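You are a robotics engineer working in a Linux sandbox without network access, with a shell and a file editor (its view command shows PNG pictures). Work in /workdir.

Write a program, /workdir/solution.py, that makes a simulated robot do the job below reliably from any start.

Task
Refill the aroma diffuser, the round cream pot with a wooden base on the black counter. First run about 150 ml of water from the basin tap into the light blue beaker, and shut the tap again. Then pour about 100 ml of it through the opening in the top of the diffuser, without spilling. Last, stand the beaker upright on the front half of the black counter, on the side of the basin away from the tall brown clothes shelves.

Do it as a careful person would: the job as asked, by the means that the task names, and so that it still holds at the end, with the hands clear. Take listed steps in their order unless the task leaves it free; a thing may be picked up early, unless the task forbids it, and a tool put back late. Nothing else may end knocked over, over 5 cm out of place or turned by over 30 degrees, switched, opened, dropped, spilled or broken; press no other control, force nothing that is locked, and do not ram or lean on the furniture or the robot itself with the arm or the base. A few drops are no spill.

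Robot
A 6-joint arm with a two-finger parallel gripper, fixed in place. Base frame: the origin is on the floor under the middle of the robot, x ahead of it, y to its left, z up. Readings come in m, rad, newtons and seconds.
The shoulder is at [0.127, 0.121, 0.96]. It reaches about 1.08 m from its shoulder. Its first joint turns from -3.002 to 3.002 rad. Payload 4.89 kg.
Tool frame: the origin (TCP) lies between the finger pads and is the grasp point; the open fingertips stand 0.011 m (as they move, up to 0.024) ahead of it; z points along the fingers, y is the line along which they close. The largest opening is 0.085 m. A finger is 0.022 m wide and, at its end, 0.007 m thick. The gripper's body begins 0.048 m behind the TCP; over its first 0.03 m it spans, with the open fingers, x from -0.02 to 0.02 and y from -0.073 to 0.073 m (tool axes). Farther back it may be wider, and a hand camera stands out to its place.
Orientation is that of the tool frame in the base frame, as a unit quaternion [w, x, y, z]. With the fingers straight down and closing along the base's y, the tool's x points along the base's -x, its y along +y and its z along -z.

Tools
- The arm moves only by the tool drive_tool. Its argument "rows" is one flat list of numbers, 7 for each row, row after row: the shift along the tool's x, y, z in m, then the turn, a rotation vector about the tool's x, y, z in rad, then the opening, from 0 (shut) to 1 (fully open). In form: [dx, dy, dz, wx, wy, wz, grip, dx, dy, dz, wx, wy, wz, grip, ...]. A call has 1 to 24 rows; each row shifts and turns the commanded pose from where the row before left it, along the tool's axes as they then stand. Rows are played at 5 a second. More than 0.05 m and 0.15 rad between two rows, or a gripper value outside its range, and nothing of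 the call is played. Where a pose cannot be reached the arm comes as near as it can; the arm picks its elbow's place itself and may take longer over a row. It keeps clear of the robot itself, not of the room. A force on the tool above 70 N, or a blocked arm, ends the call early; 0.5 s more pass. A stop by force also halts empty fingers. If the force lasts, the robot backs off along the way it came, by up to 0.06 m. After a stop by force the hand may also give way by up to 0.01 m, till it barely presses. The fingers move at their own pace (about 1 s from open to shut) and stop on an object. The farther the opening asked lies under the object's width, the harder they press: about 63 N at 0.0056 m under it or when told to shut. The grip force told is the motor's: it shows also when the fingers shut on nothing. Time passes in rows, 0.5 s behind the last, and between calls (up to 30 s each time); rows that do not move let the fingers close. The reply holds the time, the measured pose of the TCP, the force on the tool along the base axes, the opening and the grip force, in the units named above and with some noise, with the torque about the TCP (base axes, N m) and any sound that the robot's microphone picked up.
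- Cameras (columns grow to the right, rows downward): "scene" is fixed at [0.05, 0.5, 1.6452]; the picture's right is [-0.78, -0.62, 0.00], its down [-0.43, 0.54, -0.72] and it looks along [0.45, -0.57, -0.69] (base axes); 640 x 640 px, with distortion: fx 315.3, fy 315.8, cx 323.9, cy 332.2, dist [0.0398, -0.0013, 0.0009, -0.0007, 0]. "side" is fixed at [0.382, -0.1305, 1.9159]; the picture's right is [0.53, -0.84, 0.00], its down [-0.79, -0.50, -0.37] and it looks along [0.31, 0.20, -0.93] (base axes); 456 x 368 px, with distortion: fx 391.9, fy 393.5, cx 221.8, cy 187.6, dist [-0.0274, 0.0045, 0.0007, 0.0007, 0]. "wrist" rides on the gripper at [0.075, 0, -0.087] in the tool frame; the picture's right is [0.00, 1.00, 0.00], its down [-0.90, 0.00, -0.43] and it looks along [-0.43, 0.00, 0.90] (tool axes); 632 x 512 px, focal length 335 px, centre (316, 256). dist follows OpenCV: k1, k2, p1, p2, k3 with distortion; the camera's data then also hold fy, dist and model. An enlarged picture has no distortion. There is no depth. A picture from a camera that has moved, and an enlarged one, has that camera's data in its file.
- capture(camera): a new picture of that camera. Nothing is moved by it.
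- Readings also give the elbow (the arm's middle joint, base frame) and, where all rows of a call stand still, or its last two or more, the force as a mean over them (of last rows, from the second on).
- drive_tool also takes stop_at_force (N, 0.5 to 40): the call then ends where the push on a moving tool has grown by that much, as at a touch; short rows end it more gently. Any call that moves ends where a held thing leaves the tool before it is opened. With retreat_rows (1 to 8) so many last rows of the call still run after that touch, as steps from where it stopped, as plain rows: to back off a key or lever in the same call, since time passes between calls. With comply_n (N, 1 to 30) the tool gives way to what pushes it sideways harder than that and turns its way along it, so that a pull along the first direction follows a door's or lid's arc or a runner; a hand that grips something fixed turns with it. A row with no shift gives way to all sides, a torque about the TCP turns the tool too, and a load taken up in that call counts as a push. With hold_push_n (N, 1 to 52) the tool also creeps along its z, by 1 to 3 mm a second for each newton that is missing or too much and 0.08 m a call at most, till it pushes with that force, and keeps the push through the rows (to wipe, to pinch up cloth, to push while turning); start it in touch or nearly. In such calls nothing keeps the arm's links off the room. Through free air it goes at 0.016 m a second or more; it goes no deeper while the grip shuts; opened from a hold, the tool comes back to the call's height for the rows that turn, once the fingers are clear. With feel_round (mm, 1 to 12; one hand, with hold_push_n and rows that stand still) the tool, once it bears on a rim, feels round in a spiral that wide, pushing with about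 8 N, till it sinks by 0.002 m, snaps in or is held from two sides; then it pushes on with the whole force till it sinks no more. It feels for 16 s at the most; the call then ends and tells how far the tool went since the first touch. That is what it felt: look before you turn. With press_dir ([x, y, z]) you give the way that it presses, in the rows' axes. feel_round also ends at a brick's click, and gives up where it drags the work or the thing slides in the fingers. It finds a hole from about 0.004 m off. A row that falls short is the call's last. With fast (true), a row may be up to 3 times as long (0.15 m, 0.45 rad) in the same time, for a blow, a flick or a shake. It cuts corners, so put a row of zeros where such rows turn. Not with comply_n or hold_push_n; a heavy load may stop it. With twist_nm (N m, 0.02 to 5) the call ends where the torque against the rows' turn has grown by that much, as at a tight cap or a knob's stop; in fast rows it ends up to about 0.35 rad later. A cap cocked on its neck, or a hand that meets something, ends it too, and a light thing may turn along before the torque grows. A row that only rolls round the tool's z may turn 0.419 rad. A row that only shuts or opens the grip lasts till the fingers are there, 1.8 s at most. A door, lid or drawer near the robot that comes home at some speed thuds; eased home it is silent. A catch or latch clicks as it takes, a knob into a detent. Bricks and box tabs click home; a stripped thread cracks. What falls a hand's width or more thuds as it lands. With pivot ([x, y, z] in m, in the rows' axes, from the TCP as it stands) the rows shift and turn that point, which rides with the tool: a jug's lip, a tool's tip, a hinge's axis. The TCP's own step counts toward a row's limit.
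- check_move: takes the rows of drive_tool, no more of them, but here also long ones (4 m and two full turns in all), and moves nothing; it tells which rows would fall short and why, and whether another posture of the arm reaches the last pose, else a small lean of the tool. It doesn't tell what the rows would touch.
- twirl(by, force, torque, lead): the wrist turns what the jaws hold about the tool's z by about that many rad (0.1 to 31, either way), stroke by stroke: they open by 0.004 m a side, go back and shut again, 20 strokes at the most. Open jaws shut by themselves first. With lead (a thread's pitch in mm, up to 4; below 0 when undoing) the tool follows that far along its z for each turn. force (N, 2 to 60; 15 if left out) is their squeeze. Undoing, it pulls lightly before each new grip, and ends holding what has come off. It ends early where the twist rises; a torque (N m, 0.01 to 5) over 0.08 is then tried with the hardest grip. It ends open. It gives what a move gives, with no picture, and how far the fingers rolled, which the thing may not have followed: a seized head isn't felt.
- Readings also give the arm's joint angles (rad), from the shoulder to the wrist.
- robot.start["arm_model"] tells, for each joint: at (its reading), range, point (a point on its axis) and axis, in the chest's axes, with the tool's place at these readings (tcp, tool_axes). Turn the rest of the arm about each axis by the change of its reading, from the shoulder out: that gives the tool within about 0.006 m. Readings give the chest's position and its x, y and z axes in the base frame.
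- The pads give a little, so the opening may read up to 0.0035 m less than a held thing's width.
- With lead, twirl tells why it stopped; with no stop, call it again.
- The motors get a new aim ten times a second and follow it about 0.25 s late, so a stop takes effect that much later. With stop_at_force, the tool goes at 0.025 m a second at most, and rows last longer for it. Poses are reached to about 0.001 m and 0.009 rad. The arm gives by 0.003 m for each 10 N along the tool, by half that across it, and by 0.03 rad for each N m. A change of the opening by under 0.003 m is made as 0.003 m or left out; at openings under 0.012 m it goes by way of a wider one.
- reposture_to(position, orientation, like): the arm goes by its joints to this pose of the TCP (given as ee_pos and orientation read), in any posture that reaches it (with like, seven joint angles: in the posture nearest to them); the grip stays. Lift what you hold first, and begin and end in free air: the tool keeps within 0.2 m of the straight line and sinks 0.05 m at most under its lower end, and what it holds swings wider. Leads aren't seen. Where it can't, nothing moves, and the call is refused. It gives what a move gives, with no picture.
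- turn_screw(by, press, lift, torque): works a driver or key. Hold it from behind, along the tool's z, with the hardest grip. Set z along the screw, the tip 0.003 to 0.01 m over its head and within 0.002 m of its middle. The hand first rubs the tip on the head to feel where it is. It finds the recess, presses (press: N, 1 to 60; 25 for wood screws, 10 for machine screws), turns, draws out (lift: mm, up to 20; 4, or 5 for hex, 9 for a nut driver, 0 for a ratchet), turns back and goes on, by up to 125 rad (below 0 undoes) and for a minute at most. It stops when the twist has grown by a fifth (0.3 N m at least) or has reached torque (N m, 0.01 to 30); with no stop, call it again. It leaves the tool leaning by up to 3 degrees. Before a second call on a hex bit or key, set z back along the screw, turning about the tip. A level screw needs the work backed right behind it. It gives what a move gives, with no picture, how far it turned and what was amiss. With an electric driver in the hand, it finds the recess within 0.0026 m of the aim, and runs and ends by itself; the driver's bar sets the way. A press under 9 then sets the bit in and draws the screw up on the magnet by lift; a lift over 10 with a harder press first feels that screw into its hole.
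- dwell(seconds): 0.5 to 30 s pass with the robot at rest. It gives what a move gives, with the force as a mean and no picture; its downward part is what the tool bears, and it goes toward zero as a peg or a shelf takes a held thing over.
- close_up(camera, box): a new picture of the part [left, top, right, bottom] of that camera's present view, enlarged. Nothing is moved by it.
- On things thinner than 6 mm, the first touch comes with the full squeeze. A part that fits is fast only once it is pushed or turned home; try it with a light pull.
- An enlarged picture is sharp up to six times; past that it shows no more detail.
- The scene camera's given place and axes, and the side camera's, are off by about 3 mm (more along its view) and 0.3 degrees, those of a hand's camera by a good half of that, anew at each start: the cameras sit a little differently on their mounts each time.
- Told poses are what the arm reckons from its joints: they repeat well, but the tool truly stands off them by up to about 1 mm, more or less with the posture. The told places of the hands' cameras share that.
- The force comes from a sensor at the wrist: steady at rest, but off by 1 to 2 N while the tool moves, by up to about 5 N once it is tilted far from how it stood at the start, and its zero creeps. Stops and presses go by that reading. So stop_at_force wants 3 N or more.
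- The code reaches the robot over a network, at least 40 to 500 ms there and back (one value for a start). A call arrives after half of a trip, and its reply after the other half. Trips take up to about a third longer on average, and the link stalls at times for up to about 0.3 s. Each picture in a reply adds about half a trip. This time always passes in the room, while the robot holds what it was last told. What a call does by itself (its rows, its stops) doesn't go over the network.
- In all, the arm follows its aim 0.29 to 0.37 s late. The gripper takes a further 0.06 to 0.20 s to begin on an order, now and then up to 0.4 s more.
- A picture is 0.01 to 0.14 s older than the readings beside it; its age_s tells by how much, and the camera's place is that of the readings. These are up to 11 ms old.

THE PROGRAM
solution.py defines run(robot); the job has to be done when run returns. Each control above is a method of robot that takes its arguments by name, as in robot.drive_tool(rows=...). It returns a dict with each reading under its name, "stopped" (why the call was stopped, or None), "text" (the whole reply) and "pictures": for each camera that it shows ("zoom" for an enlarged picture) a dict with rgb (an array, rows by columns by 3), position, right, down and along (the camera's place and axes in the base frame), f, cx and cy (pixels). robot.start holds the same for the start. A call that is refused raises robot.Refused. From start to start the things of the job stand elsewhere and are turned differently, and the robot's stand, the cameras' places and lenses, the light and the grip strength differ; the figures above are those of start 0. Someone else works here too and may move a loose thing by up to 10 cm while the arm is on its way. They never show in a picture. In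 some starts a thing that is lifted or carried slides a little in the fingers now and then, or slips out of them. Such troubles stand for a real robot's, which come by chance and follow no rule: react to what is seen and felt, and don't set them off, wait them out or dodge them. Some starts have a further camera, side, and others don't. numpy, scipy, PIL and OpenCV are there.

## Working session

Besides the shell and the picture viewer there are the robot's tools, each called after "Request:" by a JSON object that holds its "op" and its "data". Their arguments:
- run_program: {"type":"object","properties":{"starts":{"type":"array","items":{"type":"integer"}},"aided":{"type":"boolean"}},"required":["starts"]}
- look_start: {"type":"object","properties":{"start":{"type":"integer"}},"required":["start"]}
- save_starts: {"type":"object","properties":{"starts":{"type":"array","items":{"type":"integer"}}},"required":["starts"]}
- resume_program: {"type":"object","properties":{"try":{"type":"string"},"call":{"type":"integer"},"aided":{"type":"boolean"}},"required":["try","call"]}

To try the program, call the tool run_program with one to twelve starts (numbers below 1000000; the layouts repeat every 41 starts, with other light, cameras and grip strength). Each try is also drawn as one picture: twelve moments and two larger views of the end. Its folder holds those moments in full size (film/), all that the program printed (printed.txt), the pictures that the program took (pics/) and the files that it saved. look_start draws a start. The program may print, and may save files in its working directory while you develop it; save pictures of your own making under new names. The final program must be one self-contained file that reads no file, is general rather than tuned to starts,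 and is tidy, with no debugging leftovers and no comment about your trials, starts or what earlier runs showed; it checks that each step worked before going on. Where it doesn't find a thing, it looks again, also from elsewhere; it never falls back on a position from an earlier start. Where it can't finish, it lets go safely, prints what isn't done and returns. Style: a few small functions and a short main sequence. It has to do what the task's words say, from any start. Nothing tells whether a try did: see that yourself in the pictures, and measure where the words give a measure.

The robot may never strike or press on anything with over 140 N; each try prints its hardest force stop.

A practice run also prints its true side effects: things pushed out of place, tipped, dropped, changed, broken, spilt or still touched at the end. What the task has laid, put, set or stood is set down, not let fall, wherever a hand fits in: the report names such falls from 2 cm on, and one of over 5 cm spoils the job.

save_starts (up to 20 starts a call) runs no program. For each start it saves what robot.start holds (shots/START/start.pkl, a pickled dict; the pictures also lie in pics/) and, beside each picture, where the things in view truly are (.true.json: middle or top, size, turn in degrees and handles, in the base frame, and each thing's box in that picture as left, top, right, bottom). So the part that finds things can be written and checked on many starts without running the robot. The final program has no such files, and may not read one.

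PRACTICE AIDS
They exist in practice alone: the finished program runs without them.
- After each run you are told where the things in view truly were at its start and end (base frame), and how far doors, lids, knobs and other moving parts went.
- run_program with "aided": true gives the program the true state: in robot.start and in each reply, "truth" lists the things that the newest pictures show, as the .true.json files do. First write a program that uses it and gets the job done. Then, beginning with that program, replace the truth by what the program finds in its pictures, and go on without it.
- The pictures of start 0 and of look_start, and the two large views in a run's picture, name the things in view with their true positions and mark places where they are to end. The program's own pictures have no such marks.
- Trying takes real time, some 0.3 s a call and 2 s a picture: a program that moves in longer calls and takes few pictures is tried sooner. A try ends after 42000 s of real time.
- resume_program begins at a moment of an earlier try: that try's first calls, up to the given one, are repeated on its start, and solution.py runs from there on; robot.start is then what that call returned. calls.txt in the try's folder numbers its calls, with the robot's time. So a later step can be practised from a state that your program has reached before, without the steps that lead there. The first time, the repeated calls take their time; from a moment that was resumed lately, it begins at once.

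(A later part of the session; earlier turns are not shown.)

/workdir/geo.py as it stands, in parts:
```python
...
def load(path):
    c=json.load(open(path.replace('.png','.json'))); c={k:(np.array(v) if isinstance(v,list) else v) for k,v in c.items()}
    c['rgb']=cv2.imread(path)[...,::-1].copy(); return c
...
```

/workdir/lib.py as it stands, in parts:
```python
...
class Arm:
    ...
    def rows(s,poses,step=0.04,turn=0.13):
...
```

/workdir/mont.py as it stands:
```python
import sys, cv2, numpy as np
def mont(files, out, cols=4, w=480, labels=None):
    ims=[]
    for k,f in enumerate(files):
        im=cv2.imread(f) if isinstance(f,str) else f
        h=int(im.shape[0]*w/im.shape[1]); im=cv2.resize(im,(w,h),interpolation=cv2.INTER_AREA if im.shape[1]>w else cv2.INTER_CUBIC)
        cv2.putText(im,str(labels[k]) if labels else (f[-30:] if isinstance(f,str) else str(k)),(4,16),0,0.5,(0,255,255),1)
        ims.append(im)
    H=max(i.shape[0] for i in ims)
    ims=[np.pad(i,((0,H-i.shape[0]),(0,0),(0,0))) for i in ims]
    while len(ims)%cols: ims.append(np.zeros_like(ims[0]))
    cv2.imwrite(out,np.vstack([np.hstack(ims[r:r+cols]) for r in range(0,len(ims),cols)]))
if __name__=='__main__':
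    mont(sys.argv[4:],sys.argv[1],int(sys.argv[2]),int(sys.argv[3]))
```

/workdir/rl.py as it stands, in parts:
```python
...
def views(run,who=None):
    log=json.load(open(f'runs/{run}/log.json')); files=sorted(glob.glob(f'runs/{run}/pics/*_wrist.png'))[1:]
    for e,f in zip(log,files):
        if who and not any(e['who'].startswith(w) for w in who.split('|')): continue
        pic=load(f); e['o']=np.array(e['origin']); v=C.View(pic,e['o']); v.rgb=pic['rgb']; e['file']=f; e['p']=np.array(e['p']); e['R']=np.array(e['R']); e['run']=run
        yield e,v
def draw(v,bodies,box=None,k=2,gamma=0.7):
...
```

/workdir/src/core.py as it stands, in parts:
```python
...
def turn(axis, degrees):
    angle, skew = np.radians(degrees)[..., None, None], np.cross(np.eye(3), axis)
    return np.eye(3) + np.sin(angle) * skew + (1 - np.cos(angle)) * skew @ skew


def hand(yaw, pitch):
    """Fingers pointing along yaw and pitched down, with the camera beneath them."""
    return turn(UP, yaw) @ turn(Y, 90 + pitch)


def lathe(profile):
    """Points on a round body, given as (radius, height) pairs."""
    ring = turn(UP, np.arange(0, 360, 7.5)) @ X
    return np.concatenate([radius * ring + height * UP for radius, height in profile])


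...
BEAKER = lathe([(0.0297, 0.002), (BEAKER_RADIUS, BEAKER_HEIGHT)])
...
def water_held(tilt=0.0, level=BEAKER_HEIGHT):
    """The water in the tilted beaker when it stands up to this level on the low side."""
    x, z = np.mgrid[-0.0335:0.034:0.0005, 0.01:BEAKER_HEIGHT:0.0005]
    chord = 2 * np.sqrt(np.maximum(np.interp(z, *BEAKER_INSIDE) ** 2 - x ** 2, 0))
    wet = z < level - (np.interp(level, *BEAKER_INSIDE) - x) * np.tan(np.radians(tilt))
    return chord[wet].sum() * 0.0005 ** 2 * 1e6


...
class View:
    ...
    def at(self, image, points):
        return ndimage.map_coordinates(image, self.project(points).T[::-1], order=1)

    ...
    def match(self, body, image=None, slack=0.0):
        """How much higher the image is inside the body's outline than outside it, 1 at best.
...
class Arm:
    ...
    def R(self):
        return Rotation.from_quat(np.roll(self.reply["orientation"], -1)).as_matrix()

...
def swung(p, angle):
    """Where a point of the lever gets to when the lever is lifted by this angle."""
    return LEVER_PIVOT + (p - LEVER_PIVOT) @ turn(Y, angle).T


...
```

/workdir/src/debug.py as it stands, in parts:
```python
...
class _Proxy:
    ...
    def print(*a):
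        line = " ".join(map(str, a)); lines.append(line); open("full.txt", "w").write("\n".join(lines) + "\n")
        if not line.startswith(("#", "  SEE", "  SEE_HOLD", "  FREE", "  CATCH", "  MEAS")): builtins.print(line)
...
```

View /tmp/s37.png

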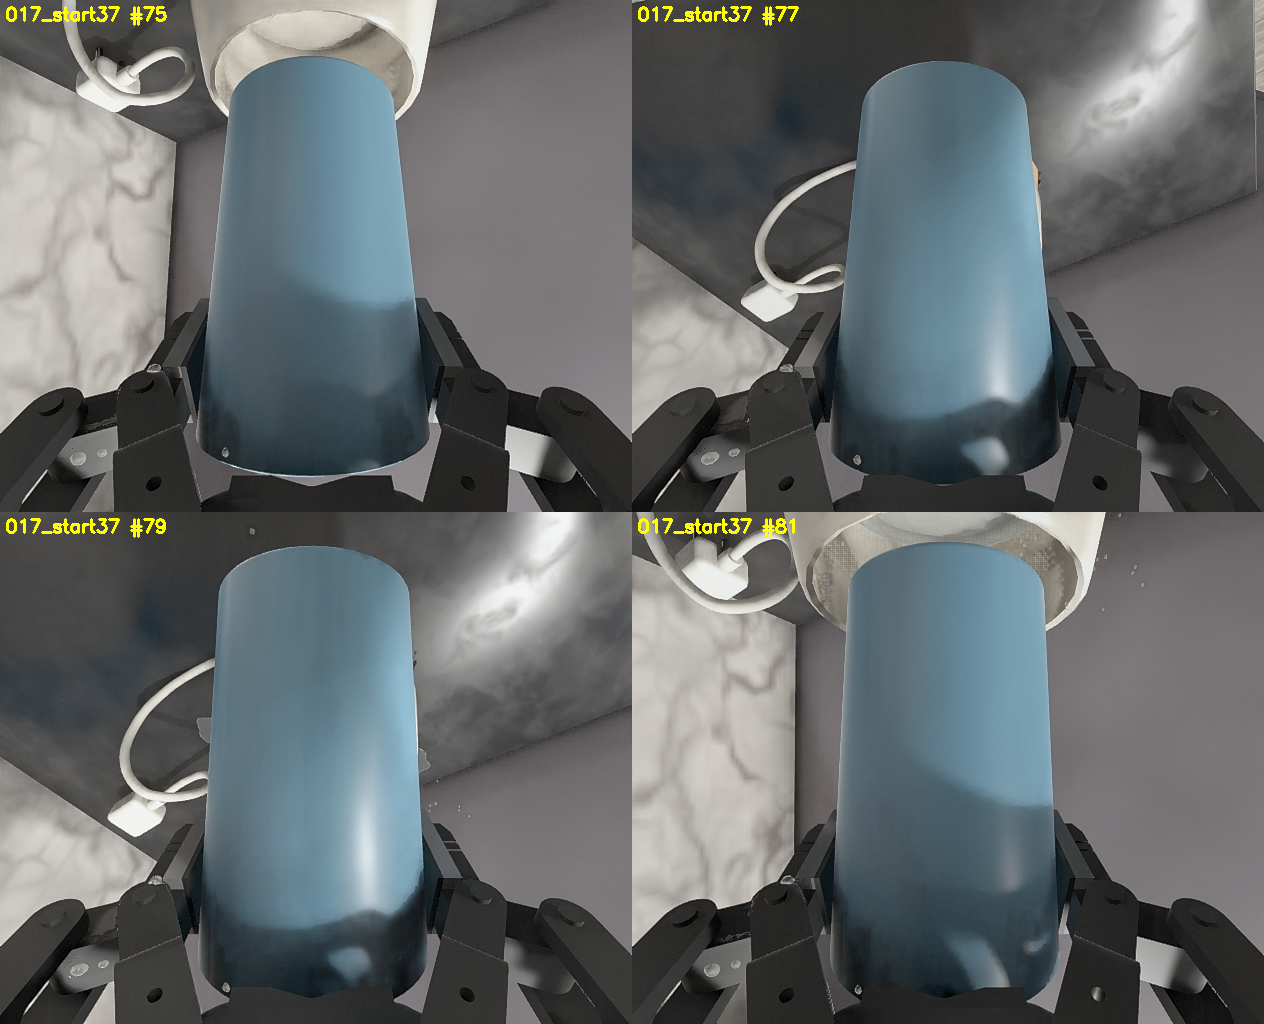

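View /tmp/s39.png

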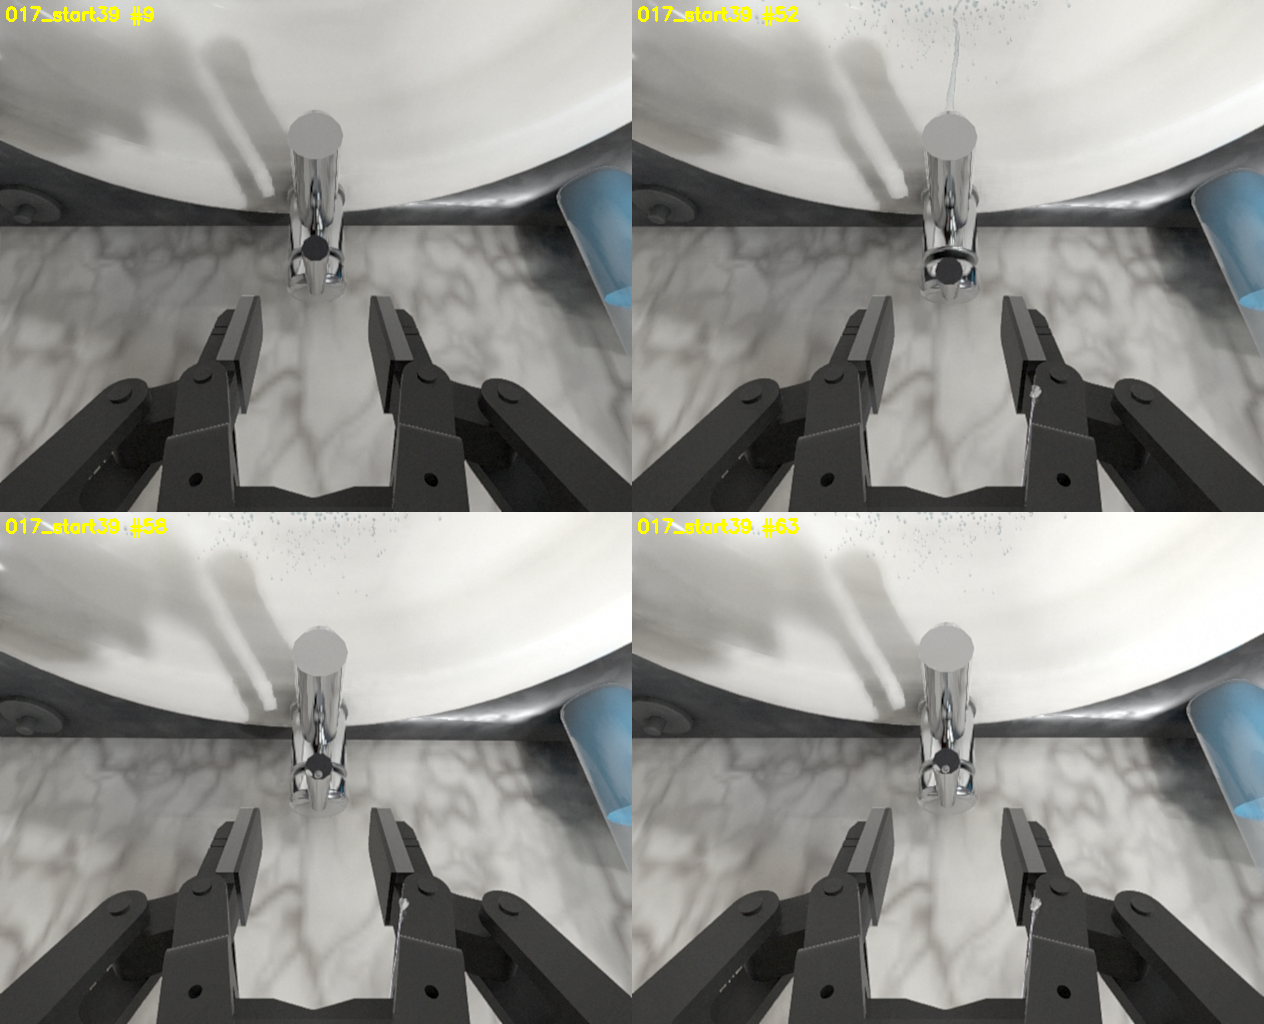

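```bash
cd /workdir && cat > t11.py <<'E'
import re,glob,sys,numpy as np
for d in sorted(sum([glob.glob(f'runs/{a}_start*') for a in sys.argv[1:]],[])):
    L=open(d+'/full.txt').read().split('\n'); F=[];out=[]
    for i,l in enumerate(L):
        m=re.match(r'#\d+ (\S+) rows.* F \[(.*?)\]',l)
        if m:
            f=np.array([float(x) for x in m[2].split(',')])
            if m[1].startswith('move<tip'): out.append(np.round(f-F0,1).tolist())
            else: F0=f
    sv=[l for l in L if 'survey diffuser' in l]; sg=[l for l in L if 'sight_diffuser diffuser' in l]
    def short(l): return re.sub(r'.*diffuser ','',l).replace('  ',' ')
    print(d[5:],out[:3]); print('      survey',short(sv[min(1,len(sv)-1)]),'| sight',' ; '.join(short(l) for l in sg))
E
python3 t11.py 015 016 017; grep -h "dwell\|MEASURE_WATER\|SEE_LEVER\|catch_water" runs/017_start38/full.txt | cut -c1-160
```

```text
015_start12 [[-0.7, -1.2, -0.8], [-0.9, -0.7, 0.2], [0.0, 0.0, 1.4]]
      survey [-0.1698 0.4127] z 1.2 q 0.77 err [2.3 0.2] | sight [-0.173  0.4129] z 1.3 q 0.45 err [-0.9 0.4]
015_start13 [[-2.7, -3.4, -0.1], [-2.3, -3.0, 0.0], [0.0, 0.8, 1.3]]
      survey [-0.026  0.4894] z 0.4 q 0.78 err [ 0.3 -2.1] | sight [-0.0279 0.4896] z 1.4 q 0.46 err [-1.6 -1.8]
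015_start20 [[0.4, -1.0, -0.6], [0.8, -0.3, -0.3], [0.0, 0.0, 0.7]]
      survey [-0.059 0.526] z 0.7 q 0.74 err [0.1 1. ] | sight [-0.0616 0.5254] z -0.2 q 0.41 err [-2.4 0.4]
015_start29 [[-0.6, -0.2, 0.9], [-0.6, -0.2, 1.3], [-0.3, 0.4, 1.1]]
      survey [-0.2117 0.4996] z 0.7 q 0.71 err [ 1.4 -1.2] | sight [-0.2126 0.5009] z 0.0 q 0.52 err [0.4 0. ]
015_start3 [[2.3, -1.1, 2.1], [2.1, -1.0, 2.2], [-0.4, 0.1, 0.9]]
      survey [-0.052  0.4078] z 0.8 q 0.85 err [-1.7 0.2] | sight [-0.0514 0.4059] z 0.7 q 0.51 err [-1.1 -1.6]
015_start36 [[-1.4, -1.0, -1.4], [-1.2, -0.5, -0.9], [0.1, 0.9, 1.1]]
      survey [0.0119 0.4434] z 0.4 q 0.72 err [ 1.4 -0.4] | sight [0.0106 0.4426] z 0.8 q 0.44 err [ 0.1 -1.3]
015_start4 [[0.7, -1.2, -0.9], [0.4, -1.4, -0.5], [0.5, -0.3, 1.0]]
      survey [0.012 0.3641] z 0.9 q 0.71 err [-4.4 1.2] | sight [0.0135 0.3621] z -1.2 q 0.49 err [-2.9 -0.7]
015_start5 [[1.0, 0.5, -0.1], [1.2, 0.1, 0.0], [0.4, -0.4, 1.0]]
      survey [-0.0573 0.4534] z 0.2 q 0.83 err [-0.1 1.7] | sight [-0.0568 0.4541] z 0.9 q 0.50 err [0.4 2.5]
015_start6 []
      survey [0.0009 0.3629] z 1.5 q 0.75 err [-0.8 0.7] | sight None z -0.2 q 0.13 err None ; [-0.0054 0.3549] z 2.3 q 0.59 err [-7.1 -7.3] ; None z -0.1 q 0.15 err None ; [-0.0058 0.3545] z 2.4 q 0.59 err [-7.5 -7.7] ; None z -0.4 q 0.15 err None ; [-0.0047 0.3561] z 1.8 q 0.58 err [-6.5 -6.1] ; None z -0.3 q 0.14 err None ; [-0.0053 0.3554] z 2.4 q 0.59 err [-7. -6.8] ; None z 0.4 q 0.26 err None ; [-0.0075 0.3528] z 3.4 q 0.61 err [-9.3 -9.3] ; None z -0.0 q 0.03 err None ; [-0.0074 0.353 ] z 3.1 q 0.60 err [-9.1 -9.2] ; None z 0.0 q 0.04 err None ; [-0.0058 0.3547] z 2.3 q 0.57 err [-7.5 -7.5] ; None z -0.4 q 0.24 err None ; [-0.0061 0.3543] z 2.4 q 0.58 err [-7.8 -7.9] ; None z 0.3 q 0.04 err None ; [-0.0075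 0.353 ] z 3.3 q 0.61 err [-9.2 -9.2] ; None z -0.1 q 0.01 err None ; [-0.0079 0.3526] z 3.3 q 0.61 err [-9.6 -9.6] ; None z -0.3 q 0.05 err None ; [-0.0062 0.3535] z 2.7 q 0.58 err [-8. -8.7] ; None z 0.2 q 0.03 err None ; [-0.0069 0.3533] z 2.5 q 0.56 err [-8.6 -8.8] ; None z -0.1 q 0.04 err None ; [-0.0077 0.3529] z 3.2 q 0.62 err [-9.4 -9.3] ; None z -0.1 q 0.03 err None ; [-0.0051 0.3556] z 2.2 q 0.58 err [-6.8 -6.6] ; None z 0.4 q 0.23 err None ; [-0.0058 0.3549] z 2.2 q 0.57 err [-7.6 -7.3] ; None z -0.4 q 0.06 err None ; [-0.0062 0.3539] z 2.4 q 0.57 err [-8. -8.2]
015_start7 [[0.6, -0.3, 0.3], [1.1, 0.5, 0.3], [-0.5, -0.2, 1.6]]
      survey [-0.0152 0.3765] z 1.3 q 0.85 err [-3.5 -3.3] | sight [-0.0096 0.3793] z -0.2 q 0.48 err [ 2.1 -0.5]
015_start8 [[1.0, -1.8, -0.4], [0.4, -2.4, -0.6], [0.4, -1.2, 0.0]]
      survey [-0.0385 0.4413] z 0.7 q 0.69 err [-0.2 -0.3] | sight [-0.0395 0.4373] z 0.6 q 0.47 err [-1.2 -4.3]
015_start9 [[-0.8, 1.6, 0.5], [-0.5, 1.3, 0.6], [-0.2, -0.2, 1.0]]
      survey [-0.0428 0.3335] z 0.4 q 0.65 err [0.6 1.9] | sight [-0.0446 0.3312] z 0.3 q 0.50 err [-1.2 -0.4]
016_start14 [[-1.5, 0.1, -2.0], [-1.6, 0.8, -1.2], [0.4, -0.2, 0.7]]
      survey [-0.0231 0.3781] z 0.5 q 0.89 err [-2.2 2.7] | sight None z 0.4 q 0.23 err None ; [-0.0224 0.3763] z 1.3 q 0.69 err [-1.4 1. ] ; [-0.0209 0.3781] z 1.9 q 0.42 err [0. 2.7]
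016_start15 [[0.9, -0.9, 1.2], [0.0, -1.8, 1.6], [-0.4, 0.7, 1.5]]
      survey [-0.1113 0.4204] z 0.7 q 0.81 err [ 2.9 -1.1] | sight [-0.1133 0.4192] z 2.5 q 0.44 err [ 0.9 -2.2]
016_start16 [[0.2, 0.3, -0.2], [0.1, 0.0, 0.1], [0.4, 0.0, 1.1]]
      survey [0.0234 0.4851] z 0.5 q 0.70 err [4.2 0.9] | sight [0.0177 0.4822] z 3.2 q 0.39 err [-1.5 -2. ]
016_start17 [[1.9, 1.4, -0.4], [1.9, 1.3, 0.6], [-0.1, -0.1, 0.5]]
      survey [-0.1354 0.3169] z 0.4 q 0.72 err [-2.3 2.3] | sight None z 0.2 q 0.18 err None ; [-0.1348 0.3168] z 1.6 q 0.72 err [-1.7 2.2] ; None z -0.0 q 0.26 err None
016_start18 [[0.2, -1.5, -0.1], [0.6, -1.8, 0.7], [0.9, 0.5, 1.3]]
      survey [-0.1474 0.5229] z 0.2 q 0.79 err [3.3 0.7] | sight None z 0.2 q 0.25 err None ; [-0.1518 0.5199] z 2.3 q 0.78 err [-1.1 -2.3] ; [-0.1507 0.5213] z 1.5 q 0.45 err [-0. -1.]
016_start19 [[1.7, -0.6, 2.7], [1.4, -1.0, 3.9], [-0.2, 1.0, 0.7]]
      survey [-0.0067 0.4895] z -0.2 q 0.84 err [1.9 0.1] | sight [-0.0086 0.4894] z 0.9 q 0.43 err [-0. -0.1]
016_start21 [[1.5, 1.4, 1.4], [0.9, 1.3, 2.5], [0.4, -0.2, 0.8]]
      survey [0.0286 0.3987] z 0.4 q 0.87 err [2.8 1. ] | sight None z -0.3 q 0.21 err None ; [0.0229 0.3928] z 2.4 q 0.63 err [-3. -5.] ; None z 0.4 q 0.22 err None
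016_start22 [[2.0, 0.9, 2.6], [1.4, 1.3, 4.4], [0.0, -0.4, 0.6]]
      survey [-0.0027 0.4282] z -0.2 q 0.85 err [ 0.3 -0.5] | sight None z -0.2 q 0.25 err None ; [-0.0039 0.4236] z -0.4 q 0.63 err [-0.9 -5. ] ; [-0.0015 0.4255] z 0.7 q 0.41 err [ 1.5 -3.1]
016_start23 [[-2.7, 3.3, 1.5], [-2.8, 3.8, 2.3], [-0.3, 0.8, 1.6]]
      survey [-0.0341 0.505 ] z 0.2 q 0.75 err [1.1 0.7] | sight [-0.0341 0.5052] z 1.0 q 0.51 err [1.1 0.9]
016_start24 [[-0.8, -1.4, -0.5], [0.0, -1.6, -0.3], [0.5, -0.6, 0.6]]
      survey [-0.0648 0.4353] z -0.3 q 0.87 err [5.7 0.9] | sight None z -1.0 q 0.26 err None ; [-0.0714 0.4328] z 2.6 q 0.72 err [-0.8 -1.5] ; None z 2.0 q 0.32 err None
016_start25 [[-1.9, -3.1, -0.7], [-1.0, -2.5, 0.4], [-0.1, 0.7, 2.1]]
      survey [0.0135 0.3811] z 0.4 q 0.84 err [4. 0.6] | sight [0.0083 0.3793] z 2.8 q 0.46 err [-1.2 -1.2]
016_start6 [[0.1, 1.5, -1.5], [0.6, 1.4, -1.3], [-0.5, 0.0, 1.3]]
      survey [0.0023 0.3619] z 0.9 q 0.88 err [ 0.6 -0.3] | sight None z -1.8 q 0.18 err None ; [-0.0022 0.3577] z 1.6 q 0.68 err [-4. -4.6] ; None z 0.9 q 0.19 err None
017_start26 []
      survey [-0.0357 0.4542] z 0.2 q 0.79 err None | sight 
017_start27 [[1.7, -0.2, -1.7], [1.4, 0.2, -0.4], [0.3, 0.3, 0.3]]
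      survey [-0.0348 0.5001] z 0.5 q 0.85 err None | sight [-0.0399 0.4917] z 2.9 q 0.37 err None
017_start28 [[3.0, 0.4, 1.5], [3.0, 0.0, 1.8], [-0.1, -0.3, 0.9]]
      survey [-0.1252 0.3194] z 0.1 q 0.72 err None | sight None z -0.1 q 0.18 err None ; [-0.1268 0.3166] z 0.5 q 0.75 err None ; None z -1.3 q 0.24 err None
017_start30 [[-0.8, -0.4, 1.4], [-1.0, 0.0, 1.7], [0.2, -0.1, 1.1]]
      survey [-0.0526 0.4175] z 0.7 q 0.77 err None | sight [-0.0528 0.415 ] z 1.5 q 0.42 err None
017_start31 [[1.2, 0.3, -0.3], [1.2, 0.1, 0.6], [0.4, -0.9, 1.0]]
      survey [-0.047  0.5353] z 1.2 q 0.81 err None | sight [-0.0526 0.5354] z 1.6 q 0.42 err None
017_start32 [[0.6, 0.6, -0.6], [0.8, -0.2, 0.9], [0.4, 0.0, 0.1]]
      survey [-0.1827 0.5481] z 0.7 q 0.70 err None | sight [-0.1864 0.5366] z 1.3 q 0.43 err None ; [-0.1827 0.5354] z 2.0 q 0.76 err None ; [-0.1842 0.5387] z 1.7 q 0.42 err None
017_start33 [[-0.1, 0.9, -0.2], [-0.1, -0.1, 0.2], [-0.3, 0.3, -0.3]]
      survey [0.0243 0.3441] z -0.0 q 0.81 err None | sight None z -0.1 q 0.25 err None ; [0.0241 0.3462] z 0.4 q 0.63 err None ; [0.0257 0.3476] z 0.2 q 0.43 err None
017_start34 [[-1.8, -1.3, -0.1], [-1.4, -0.7, 0.7], [-0.2, -0.1, 1.2]]
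      survey [-0.0262 0.4924] z -0.3 q 0.89 err None | sight [-0.0215 0.4918] z 0.3 q 0.36 err None
017_start35 [[-0.9, -1.9, -0.7], [-1.1, -2.0, 0.3], [-0.9, -0.7, 1.2]]
      survey [-0.0709 0.4215] z 1.3 q 0.80 err None | sight None z 0.6 q 0.21 err None ; [-0.0746 0.4165] z 3.0 q 0.71 err None ; None z 0.0 q 0.26 err None
017_start37 [[-0.8, 2.8, 13.2], [-0.8, -0.2, 2.9], [-0.1, -0.6, 1.9]]
      survey [-0.0599 0.463 ] z 0.4 q 0.84 err None | sight [-0.0579 0.467 ] z 1.2 q 0.35 err None
017_start38 [[-0.5, -0.7, 1.2], [-0.4, -0.8, 1.9], [0.6, -0.7, 1.0]]
      survey [0.0021 0.3332] z 0.7 q 0.74 err None | sight None z -0.7 q 0.06 err None ; [-0.0046 0.3266] z 3.4 q 0.66 err None ; None z -0.6 q 0.20 err None
017_start39 []
      survey [-0.1422 0.5048] z 0.4 q 0.73 err None | sight 
  MEASURE_WATER #4 0.0
  SEE_LEVER #9 (0.0, None)
  SEE_LEVER #15 (6.0, None)
  SEE_LEVER #21 (5.0, None)
#32 move<travel<catch_water rows 19 p [-0.0661  0.0111  1.0515] F [1.2, 0.9, -0.5] w 0.0688 49.4 t 67.9  
#34 move<catch_water<draw_water rows 6 p [-0.0247  0.0106  0.8976] F [1.1, 0.2, -0.5] w 0.0688 49.4 t 71.2  
#36 move<catch_water<draw_water rows 5 p [0.0456 0.0116 0.8978] F [0.7, 0.7, -0.8] w 0.0688 49.5 t 74.7  
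#37 dwell t 76.7 [0.77, 0.72, -0.86]
#38 dwell t 78.6 [0.75, 0.7, -1.02]
#39 dwell t 80.5 [0.74, 0.65, -1.18]
#40 dwell t 82.5 [0.74, 0.69, -1.35]
#41 dwell t 84.5 [0.76, 0.67, -1.48]
#42 dwell t 86.4 [0.77, 0.68, -1.67]
#43 dwell t 88.4 [0.78, 0.66, -1.82]
#44 move<catch_water<draw_water rows 12 p [-0.0652  0.0108  1.0467] F [1.4, 0.7, -2.4] w 0.0688 52.1 t 92.7  
  SEE_LEVER #56 (5.0, None)
  SEE_LEVER #66 (0.25, None)
  MEASURE_WATER #71 137.1
  MEASURE_WATER #71 137.1
  MEASURE_WATER #105 40.7
```

```bash
cd /workdir && cat > t12.py <<'E'
from rl import *
import re
class Rb: start={}
class A(C.Arm):
    p=None; R=None
def gap(a,D):
    # least distance between the beaker's wall and the diffuser's top rim
    rim=C.lathe([(0.049,0.12)]); rim=np.concatenate([rim@C.turn(C.UP,k) for k in np.arange(0,7.5,1.5)])+D
    Rb_=a.R@C.hand(0,a.held[0]).T; foot=a.p+a.R@a.held[1]
    loc=(rim-foot)@Rb_; r=np.hypot(loc[:,0],loc[:,1]); w=0.0297+0.006*loc[:,2]/0.11
    return np.hypot(r-w,np.maximum(0,np.maximum(-loc[:,2],loc[:,2]-0.11))).min()*1000*np.sign((r-w).min() if loc[np.argmin(r-w),2]>0 else 1)
TD={'017_start37':(0.669,0.19),'017_start27':(0.641,0.273),'017_start28':(0.652,0.045),'017_start30':(0.675,0.193),'017_start31':(0.678,0.311),'017_start32':(0.494,0.321),'017_start33':(0.752,0.117),'017_start34':(0.753,0.27),'017_start35':(0.705,0.247),'017_start38':(0.728,0.108)}
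for d in sorted(sum([glob.glob(f'runs/{a}_start*') for a in sys.argv[1:]],[])):
    run=d[5:]; log=json.load(open(d+'/log.json')); T=None
    for i,e in enumerate(log):
        if 'aroma diffuser' in e['truth']: T=e['truth']['aroma diffuser']['centre'][:2]
        if e['who'].startswith('tip'):
            T=T or TD[run]; D=np.array([*T,0.9])-e['origin']; out=[]
            for h in (e['held'],log[i+1]['held']):
                a=A(Rb); a.p=np.array(e['p']); a.R=np.array(e['R']); a.held=(h[0],np.array(h[1])); out.append(round(gap(a,D),1))
            print(run,e['n'],out,(D[:2]).round(4)); break
E
python3 t12.py 015 016 017
```

```text
016_start14 75 [np.float64(4.2), np.float64(4.3)] [-0.0209  0.3754]
016_start15 71 [np.float64(5.8), np.float64(4.6)] [-0.1142  0.4214]
016_start16 71 [np.float64(4.9), np.float64(4.7)] [0.0192 0.4842]
016_start17 77 [np.float64(7.6), np.float64(6.8)] [-0.1331  0.3146]
016_start18 85 [np.float64(6.2), np.float64(6.3)] [-0.1507  0.5222]
016_start19 72 [np.float64(6.3), np.float64(5.0)] [-0.0085  0.4894]
016_start21 76 [np.float64(7.6), np.float64(7.4)] [0.0259 0.3978]
016_start22 76 [np.float64(7.0), np.float64(6.7)] [-0.003   0.4287]
016_start23 71 [np.float64(4.6), np.float64(4.5)] [-0.0352  0.5043]
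016_start24 85 [np.float64(5.3), np.float64(5.3)] [-0.0705  0.4344]
016_start25 70 [np.float64(6.8), np.float64(7.0)] [0.0095 0.3805]
016_start6 92 [np.float64(5.1), np.float64(2.9)] [0.0017 0.3622]
017_start27 76 [np.float64(7.7), np.float64(8.0)] [-0.0379  0.4944]
017_start28 90 [np.float64(6.0), np.float64(6.2)] [-0.1241  0.3191]
017_start30 75 [np.float64(6.2), np.float64(5.9)] [-0.0524  0.4167]
017_start31 82 [np.float64(7.9), np.float64(7.7)] [-0.0489  0.538 ]
017_start32 79 [np.float64(10.3), np.float64(10.5)] [-0.1791  0.5438]
017_start33 83 [np.float64(4.0), np.float64(3.7)] [0.0228 0.3456]
017_start34 80 [np.float64(4.7), np.float64(4.0)] [-0.0234  0.491 ]
017_start35 79 [np.float64(7.0), np.float64(8.5)] [-0.071   0.4204]
017_start37 77 [np.float64(7.5), np.float64(6.6)] [-0.0604  0.4645]
017_start38 88 [np.float64(6.7), np.float64(7.2)] [-0.0014  0.3284]
```

```bash
cd /workdir && cat > v2.py <<'E'
from rl import *
run='017_start37'; ims=[]
for e,v in views(run):
    if e['n'] in (75,77,79,81):
        D=np.array([0.669,0.19,0.9])-e['o']
        held=e['p']+(C.BEAKER@C.hand(0,e['held'][0])+np.array(e['held'][1]))@e['R'].T
        im=draw(v,[C.DIFFUSER+D,C.lathe([(0.049,0.12)])+D,held],(130,0,500,330),2); ims.append(im); print(e['n'],e['held'],e['p'],e['o'])
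cv2.imwrite('/tmp/s.png',np.vstack([np.hstack(ims[:2]),np.hstack(ims[2:])]))
E
python3 v2.py; ls runs/017_start37/film; cat runs/017_start37/calls.txt | sed -n 72,84p | cut -c1-250
```

```text
75 [34.39715142029645, [0.07142997289607897, 0.0, 0.05070252236139796]] [-0.07422623  0.43829266  1.1354    ] [ 0.72942623 -0.27449266  0.        ]
77 [35.18004748113824, [0.07192728567351134, 0.0, 0.04944385566992576]] [-0.07422623  0.43869266  1.0968    ] [ 0.72942623 -0.27449266  0.        ]
79 [33.786836171155514, [0.07111061347432261, 0.0, 0.049501915400276056]] [-0.07522623  0.43549266  1.0866    ] [ 0.72942623 -0.27449266  0.        ]
81 [26.61729260907507, [0.07828698482730433, 0.0, 0.03503585094695371]] [-0.07032623  0.44699266  1.1127    ] [ 0.72942623 -0.27449266  0.        ]
00_0s.png
01_14s.png
02_28s.png
03_44s.png
04_55s.png
05_71s.png
06_90s.png
07_103s.png
08_116s.png
09_133s.png
10_148s.png
11_159s.png
72 119.9 s drive_tool
73 120.0 s capture
74 122.8 s drive_tool
75 123.0 s capture
76 126.5 s drive_tool
77 126.6 s capture
78 132.9 s drive_tool
79 133.0 s capture
80 136.0 s drive_tool
81 136.1 s capture
82 137.5 s drive_tool
83 140.1 s drive_tool
84 142.9 s drive_tool
```

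View /tmp/s.png

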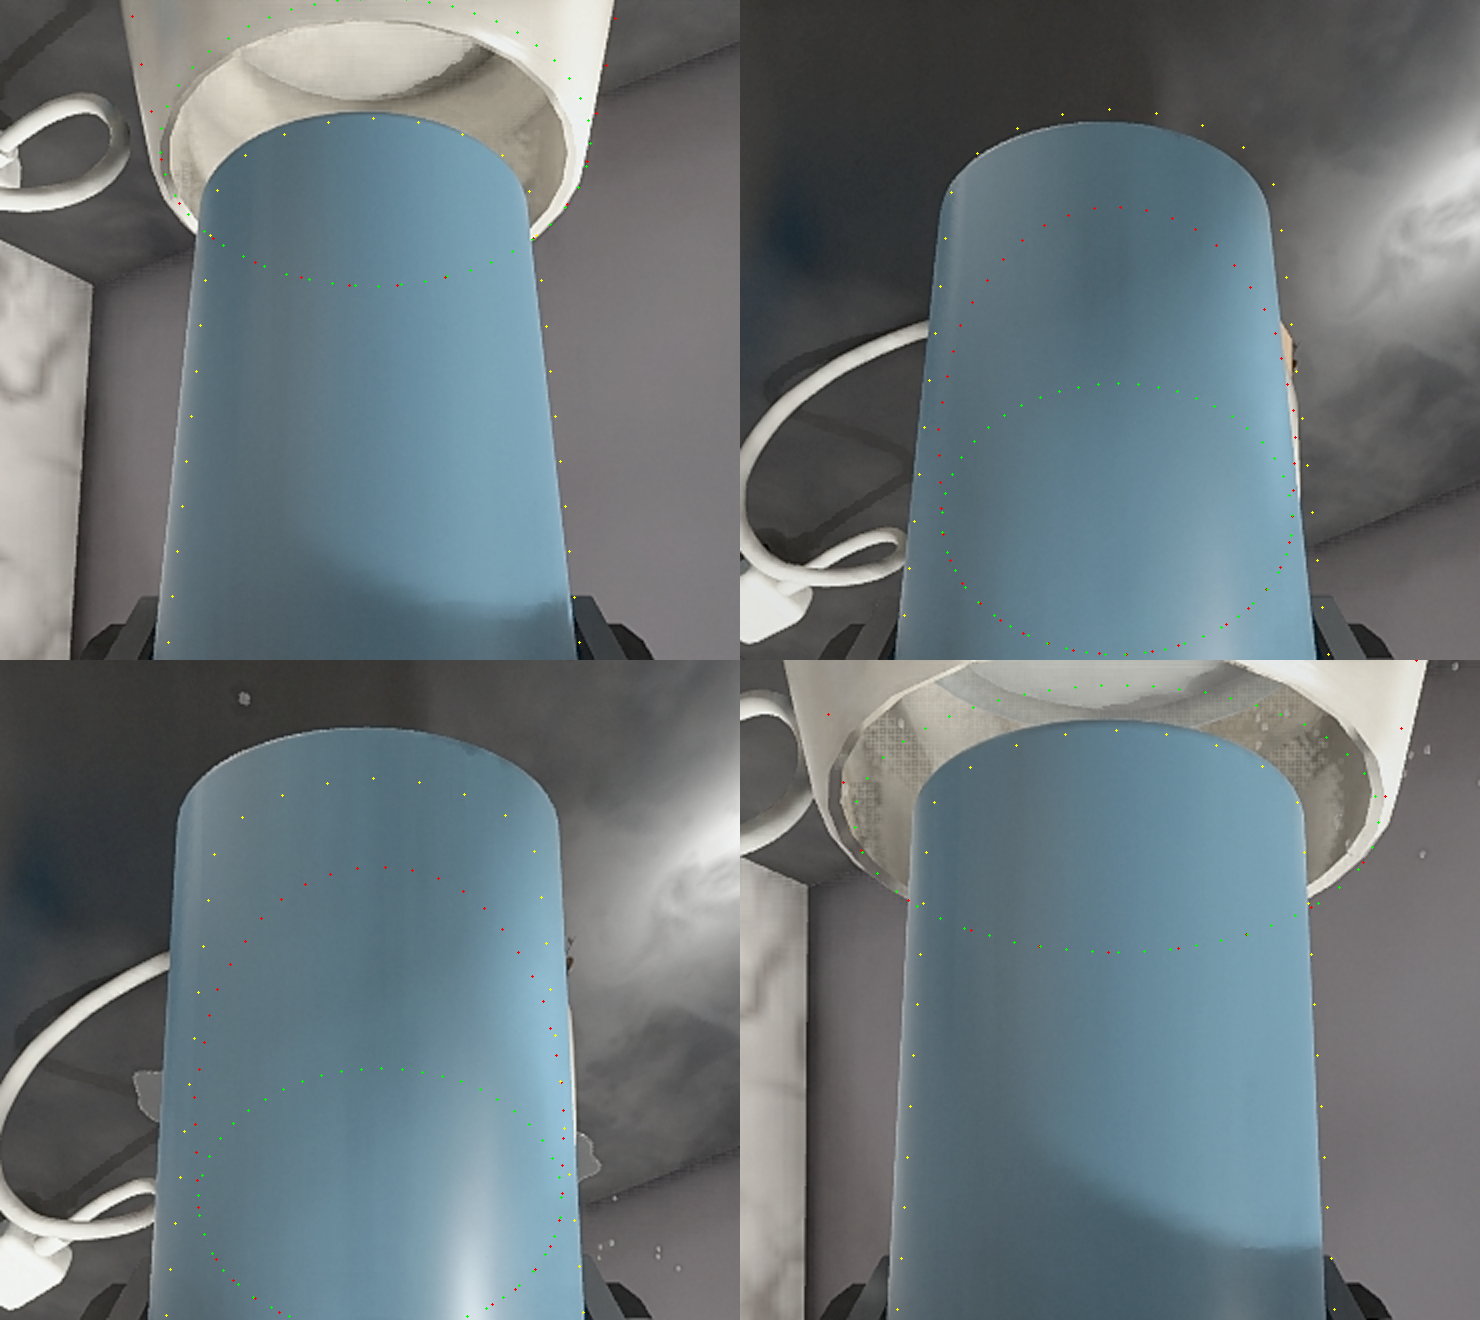

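View /workdir/runs/017_start37/film.png

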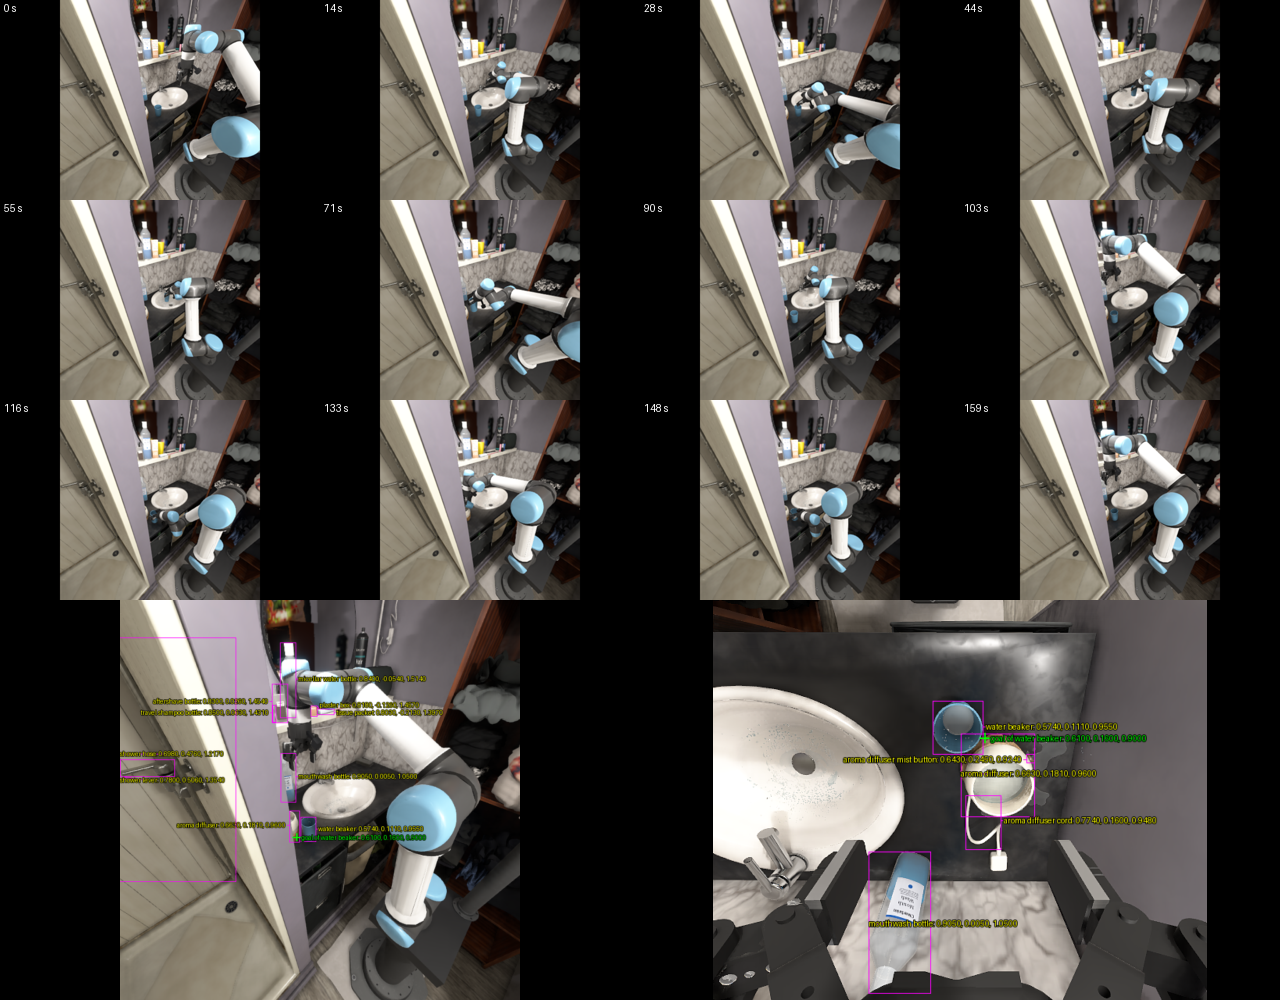

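```bash
cd /workdir && cat > t13.py <<'E'
from rl import *
import itertools, os
from multiprocessing import Pool
end=C.LEVER_TIP + C.lathe([(0.0065, 0), (0.0055, 0), (0.003, 0)]) @ C.turn(C.Y, 90)
AN,AS=np.arange(-2, 16, 0.25), np.arange(-0.007, 0.008, 0.001)
def one(d):
    run=os.path.basename(d); out=[]
    for e,v in views(run,'set_tap|see_lever'):
        op=cv2.morphologyEx(v.bright,cv2.MORPH_OPEN,cv2.getStructuringElement(cv2.MORPH_ELLIPSE,(9,9)))
        S=np.zeros((len(AN),len(AS),4))
        for i,a in enumerate(AN):
            for j,s in enumerate(AS):
                disc=C.swung(end,a)+s*C.Y; m=v.match(disc,-v.bright,0.001); val=v.at(v.bright,disc[48:])
                S[i,j]=m-2*val.std(), m-2*np.sort(val)[:72].std()*1.5, m-3*np.median(abs(val-np.median(val))), m-2*v.at(op,disc[48:]).std()
        r=[]
        for k in range(4):
            P=S[...,k].max(1); i=P.argmax(); r.append((AN[i],P[i],P[abs(AN-AN[i])>1.6].max()))
        out.append((run,e['n'],e['truth'].get('basin tap lever',{}).get('now'),np.array(r)))
    return out
if __name__=='__main__':
    with Pool(2) as P: R=sum(P.map(one,sorted(sum([glob.glob(f'runs/{a}_start*') for a in sys.argv[1:]],[]))),[])
    A=np.array([r[3] for r in R]); print(len(R))
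    for k in range(4):
        print(k,'best min',np.sort(A[:,k,1])[:10].round(2),'rival max',np.sort(A[:,k,2])[-4:].round(2),'margin',np.sort(A[:,k,1]-A[:,k,2])[:9].round(2))
        first={}; err=[]
        for r in R:
            first.setdefault(r[0],r[3][k,0])
            if r[2] is not None: err.append(r[3][k,0]-first[r[0]]-r[2])
        print('   err',np.std(err).round(2),np.min(err).round(2),np.max(err).round(2))
    for r in R:
        if r[0]=='017_start39' and r[1]<70 or np.ptp(r[3][:,0])>0.6: print(r[:3],r[3].round(2).tolist())
E
timeout 570 python3 t13.py 015 016 017; python3 -c "
import sys; sys.path.insert(0,'src'); import core as C
print([(t,round(C.water_held(t))) for t in range(40,81,4)])"
```

```text
151
0 best min [0.08 0.08 0.12 0.12 0.13 0.13 0.14 0.26 0.28 0.35] rival max [0.01 0.02 0.02 0.18] margin [0.16 0.16 0.19 0.21 0.22 0.22 0.22 0.27 0.3 ]
   err 0.18 -0.25 0.65
1 best min [0.27 0.35 0.41 0.41 0.42 0.43 0.43 0.44 0.46 0.46] rival max [0.01 0.05 0.13 0.14] margin [0.32 0.33 0.37 0.39 0.49 0.53 0.54 0.56 0.56]
   err 0.23 -0.25 0.75
2 best min [0.37 0.41 0.42 0.44 0.44 0.47 0.47 0.47 0.49 0.49] rival max [0.44 0.46 0.47 0.5 ] margin [0.   0.02 0.06 0.06 0.06 0.07 0.08 0.08 0.09]
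   err 0.3 -1.55 0.9
3 best min [0.27 0.3  0.3  0.31 0.31 0.33 0.34 0.34 0.34 0.37] rival max [0.04 0.06 0.1  0.19] margin [0.26 0.3  0.32 0.36 0.37 0.37 0.39 0.4  0.41]
   err 0.18 -0.25 0.65
('015_start7', 15, 4.8) [[5.75, 0.28, -0.12], [6.0, 0.35, -0.04], [4.0, 0.42, 0.36], [5.75, 0.3, -0.13]]
('017_start38', 21, None) [[6.5, 0.45, 0.18], [6.5, 0.46, 0.13], [4.75, 0.47, 0.46], [6.5, 0.45, 0.19]]
('017_start39', 9, None) [[2.0, 0.79, -0.09], [2.0, 0.79, -0.09], [2.0, 0.79, 0.3], [2.0, 0.8, -0.07]]
('017_start39', 16, None) [[7.25, 0.58, -0.11], [7.5, 0.67, -0.13], [7.5, 0.66, 0.29], [7.25, 0.58, -0.11]]
('017_start39', 52, None) [[7.25, 0.65, -0.12], [7.5, 0.7, -0.14], [7.5, 0.7, 0.29], [7.25, 0.65, -0.1]]
('017_start39', 58, None) [[2.0, 0.13, -0.08], [2.0, 0.52, -0.06], [2.0, 0.61, 0.26], [2.0, 0.34, -0.07]]
('017_start39', 63, None) [[1.5, 0.12, -0.07], [1.75, 0.55, -0.06], [2.0, 0.58, 0.38], [1.5, 0.34, -0.03]]
('017_start39', 68, None) [[1.5, 0.08, -0.08], [2.0, 0.51, -0.02], [2.0, 0.52, 0.38], [1.5, 0.31, -0.06]]
[(40, 206), (44, 193), (48, 179), (52, 162), (56, 143), (60, 120), (64, 96), (68, 73), (72, 52), (76, 33), (80, 17)]
```

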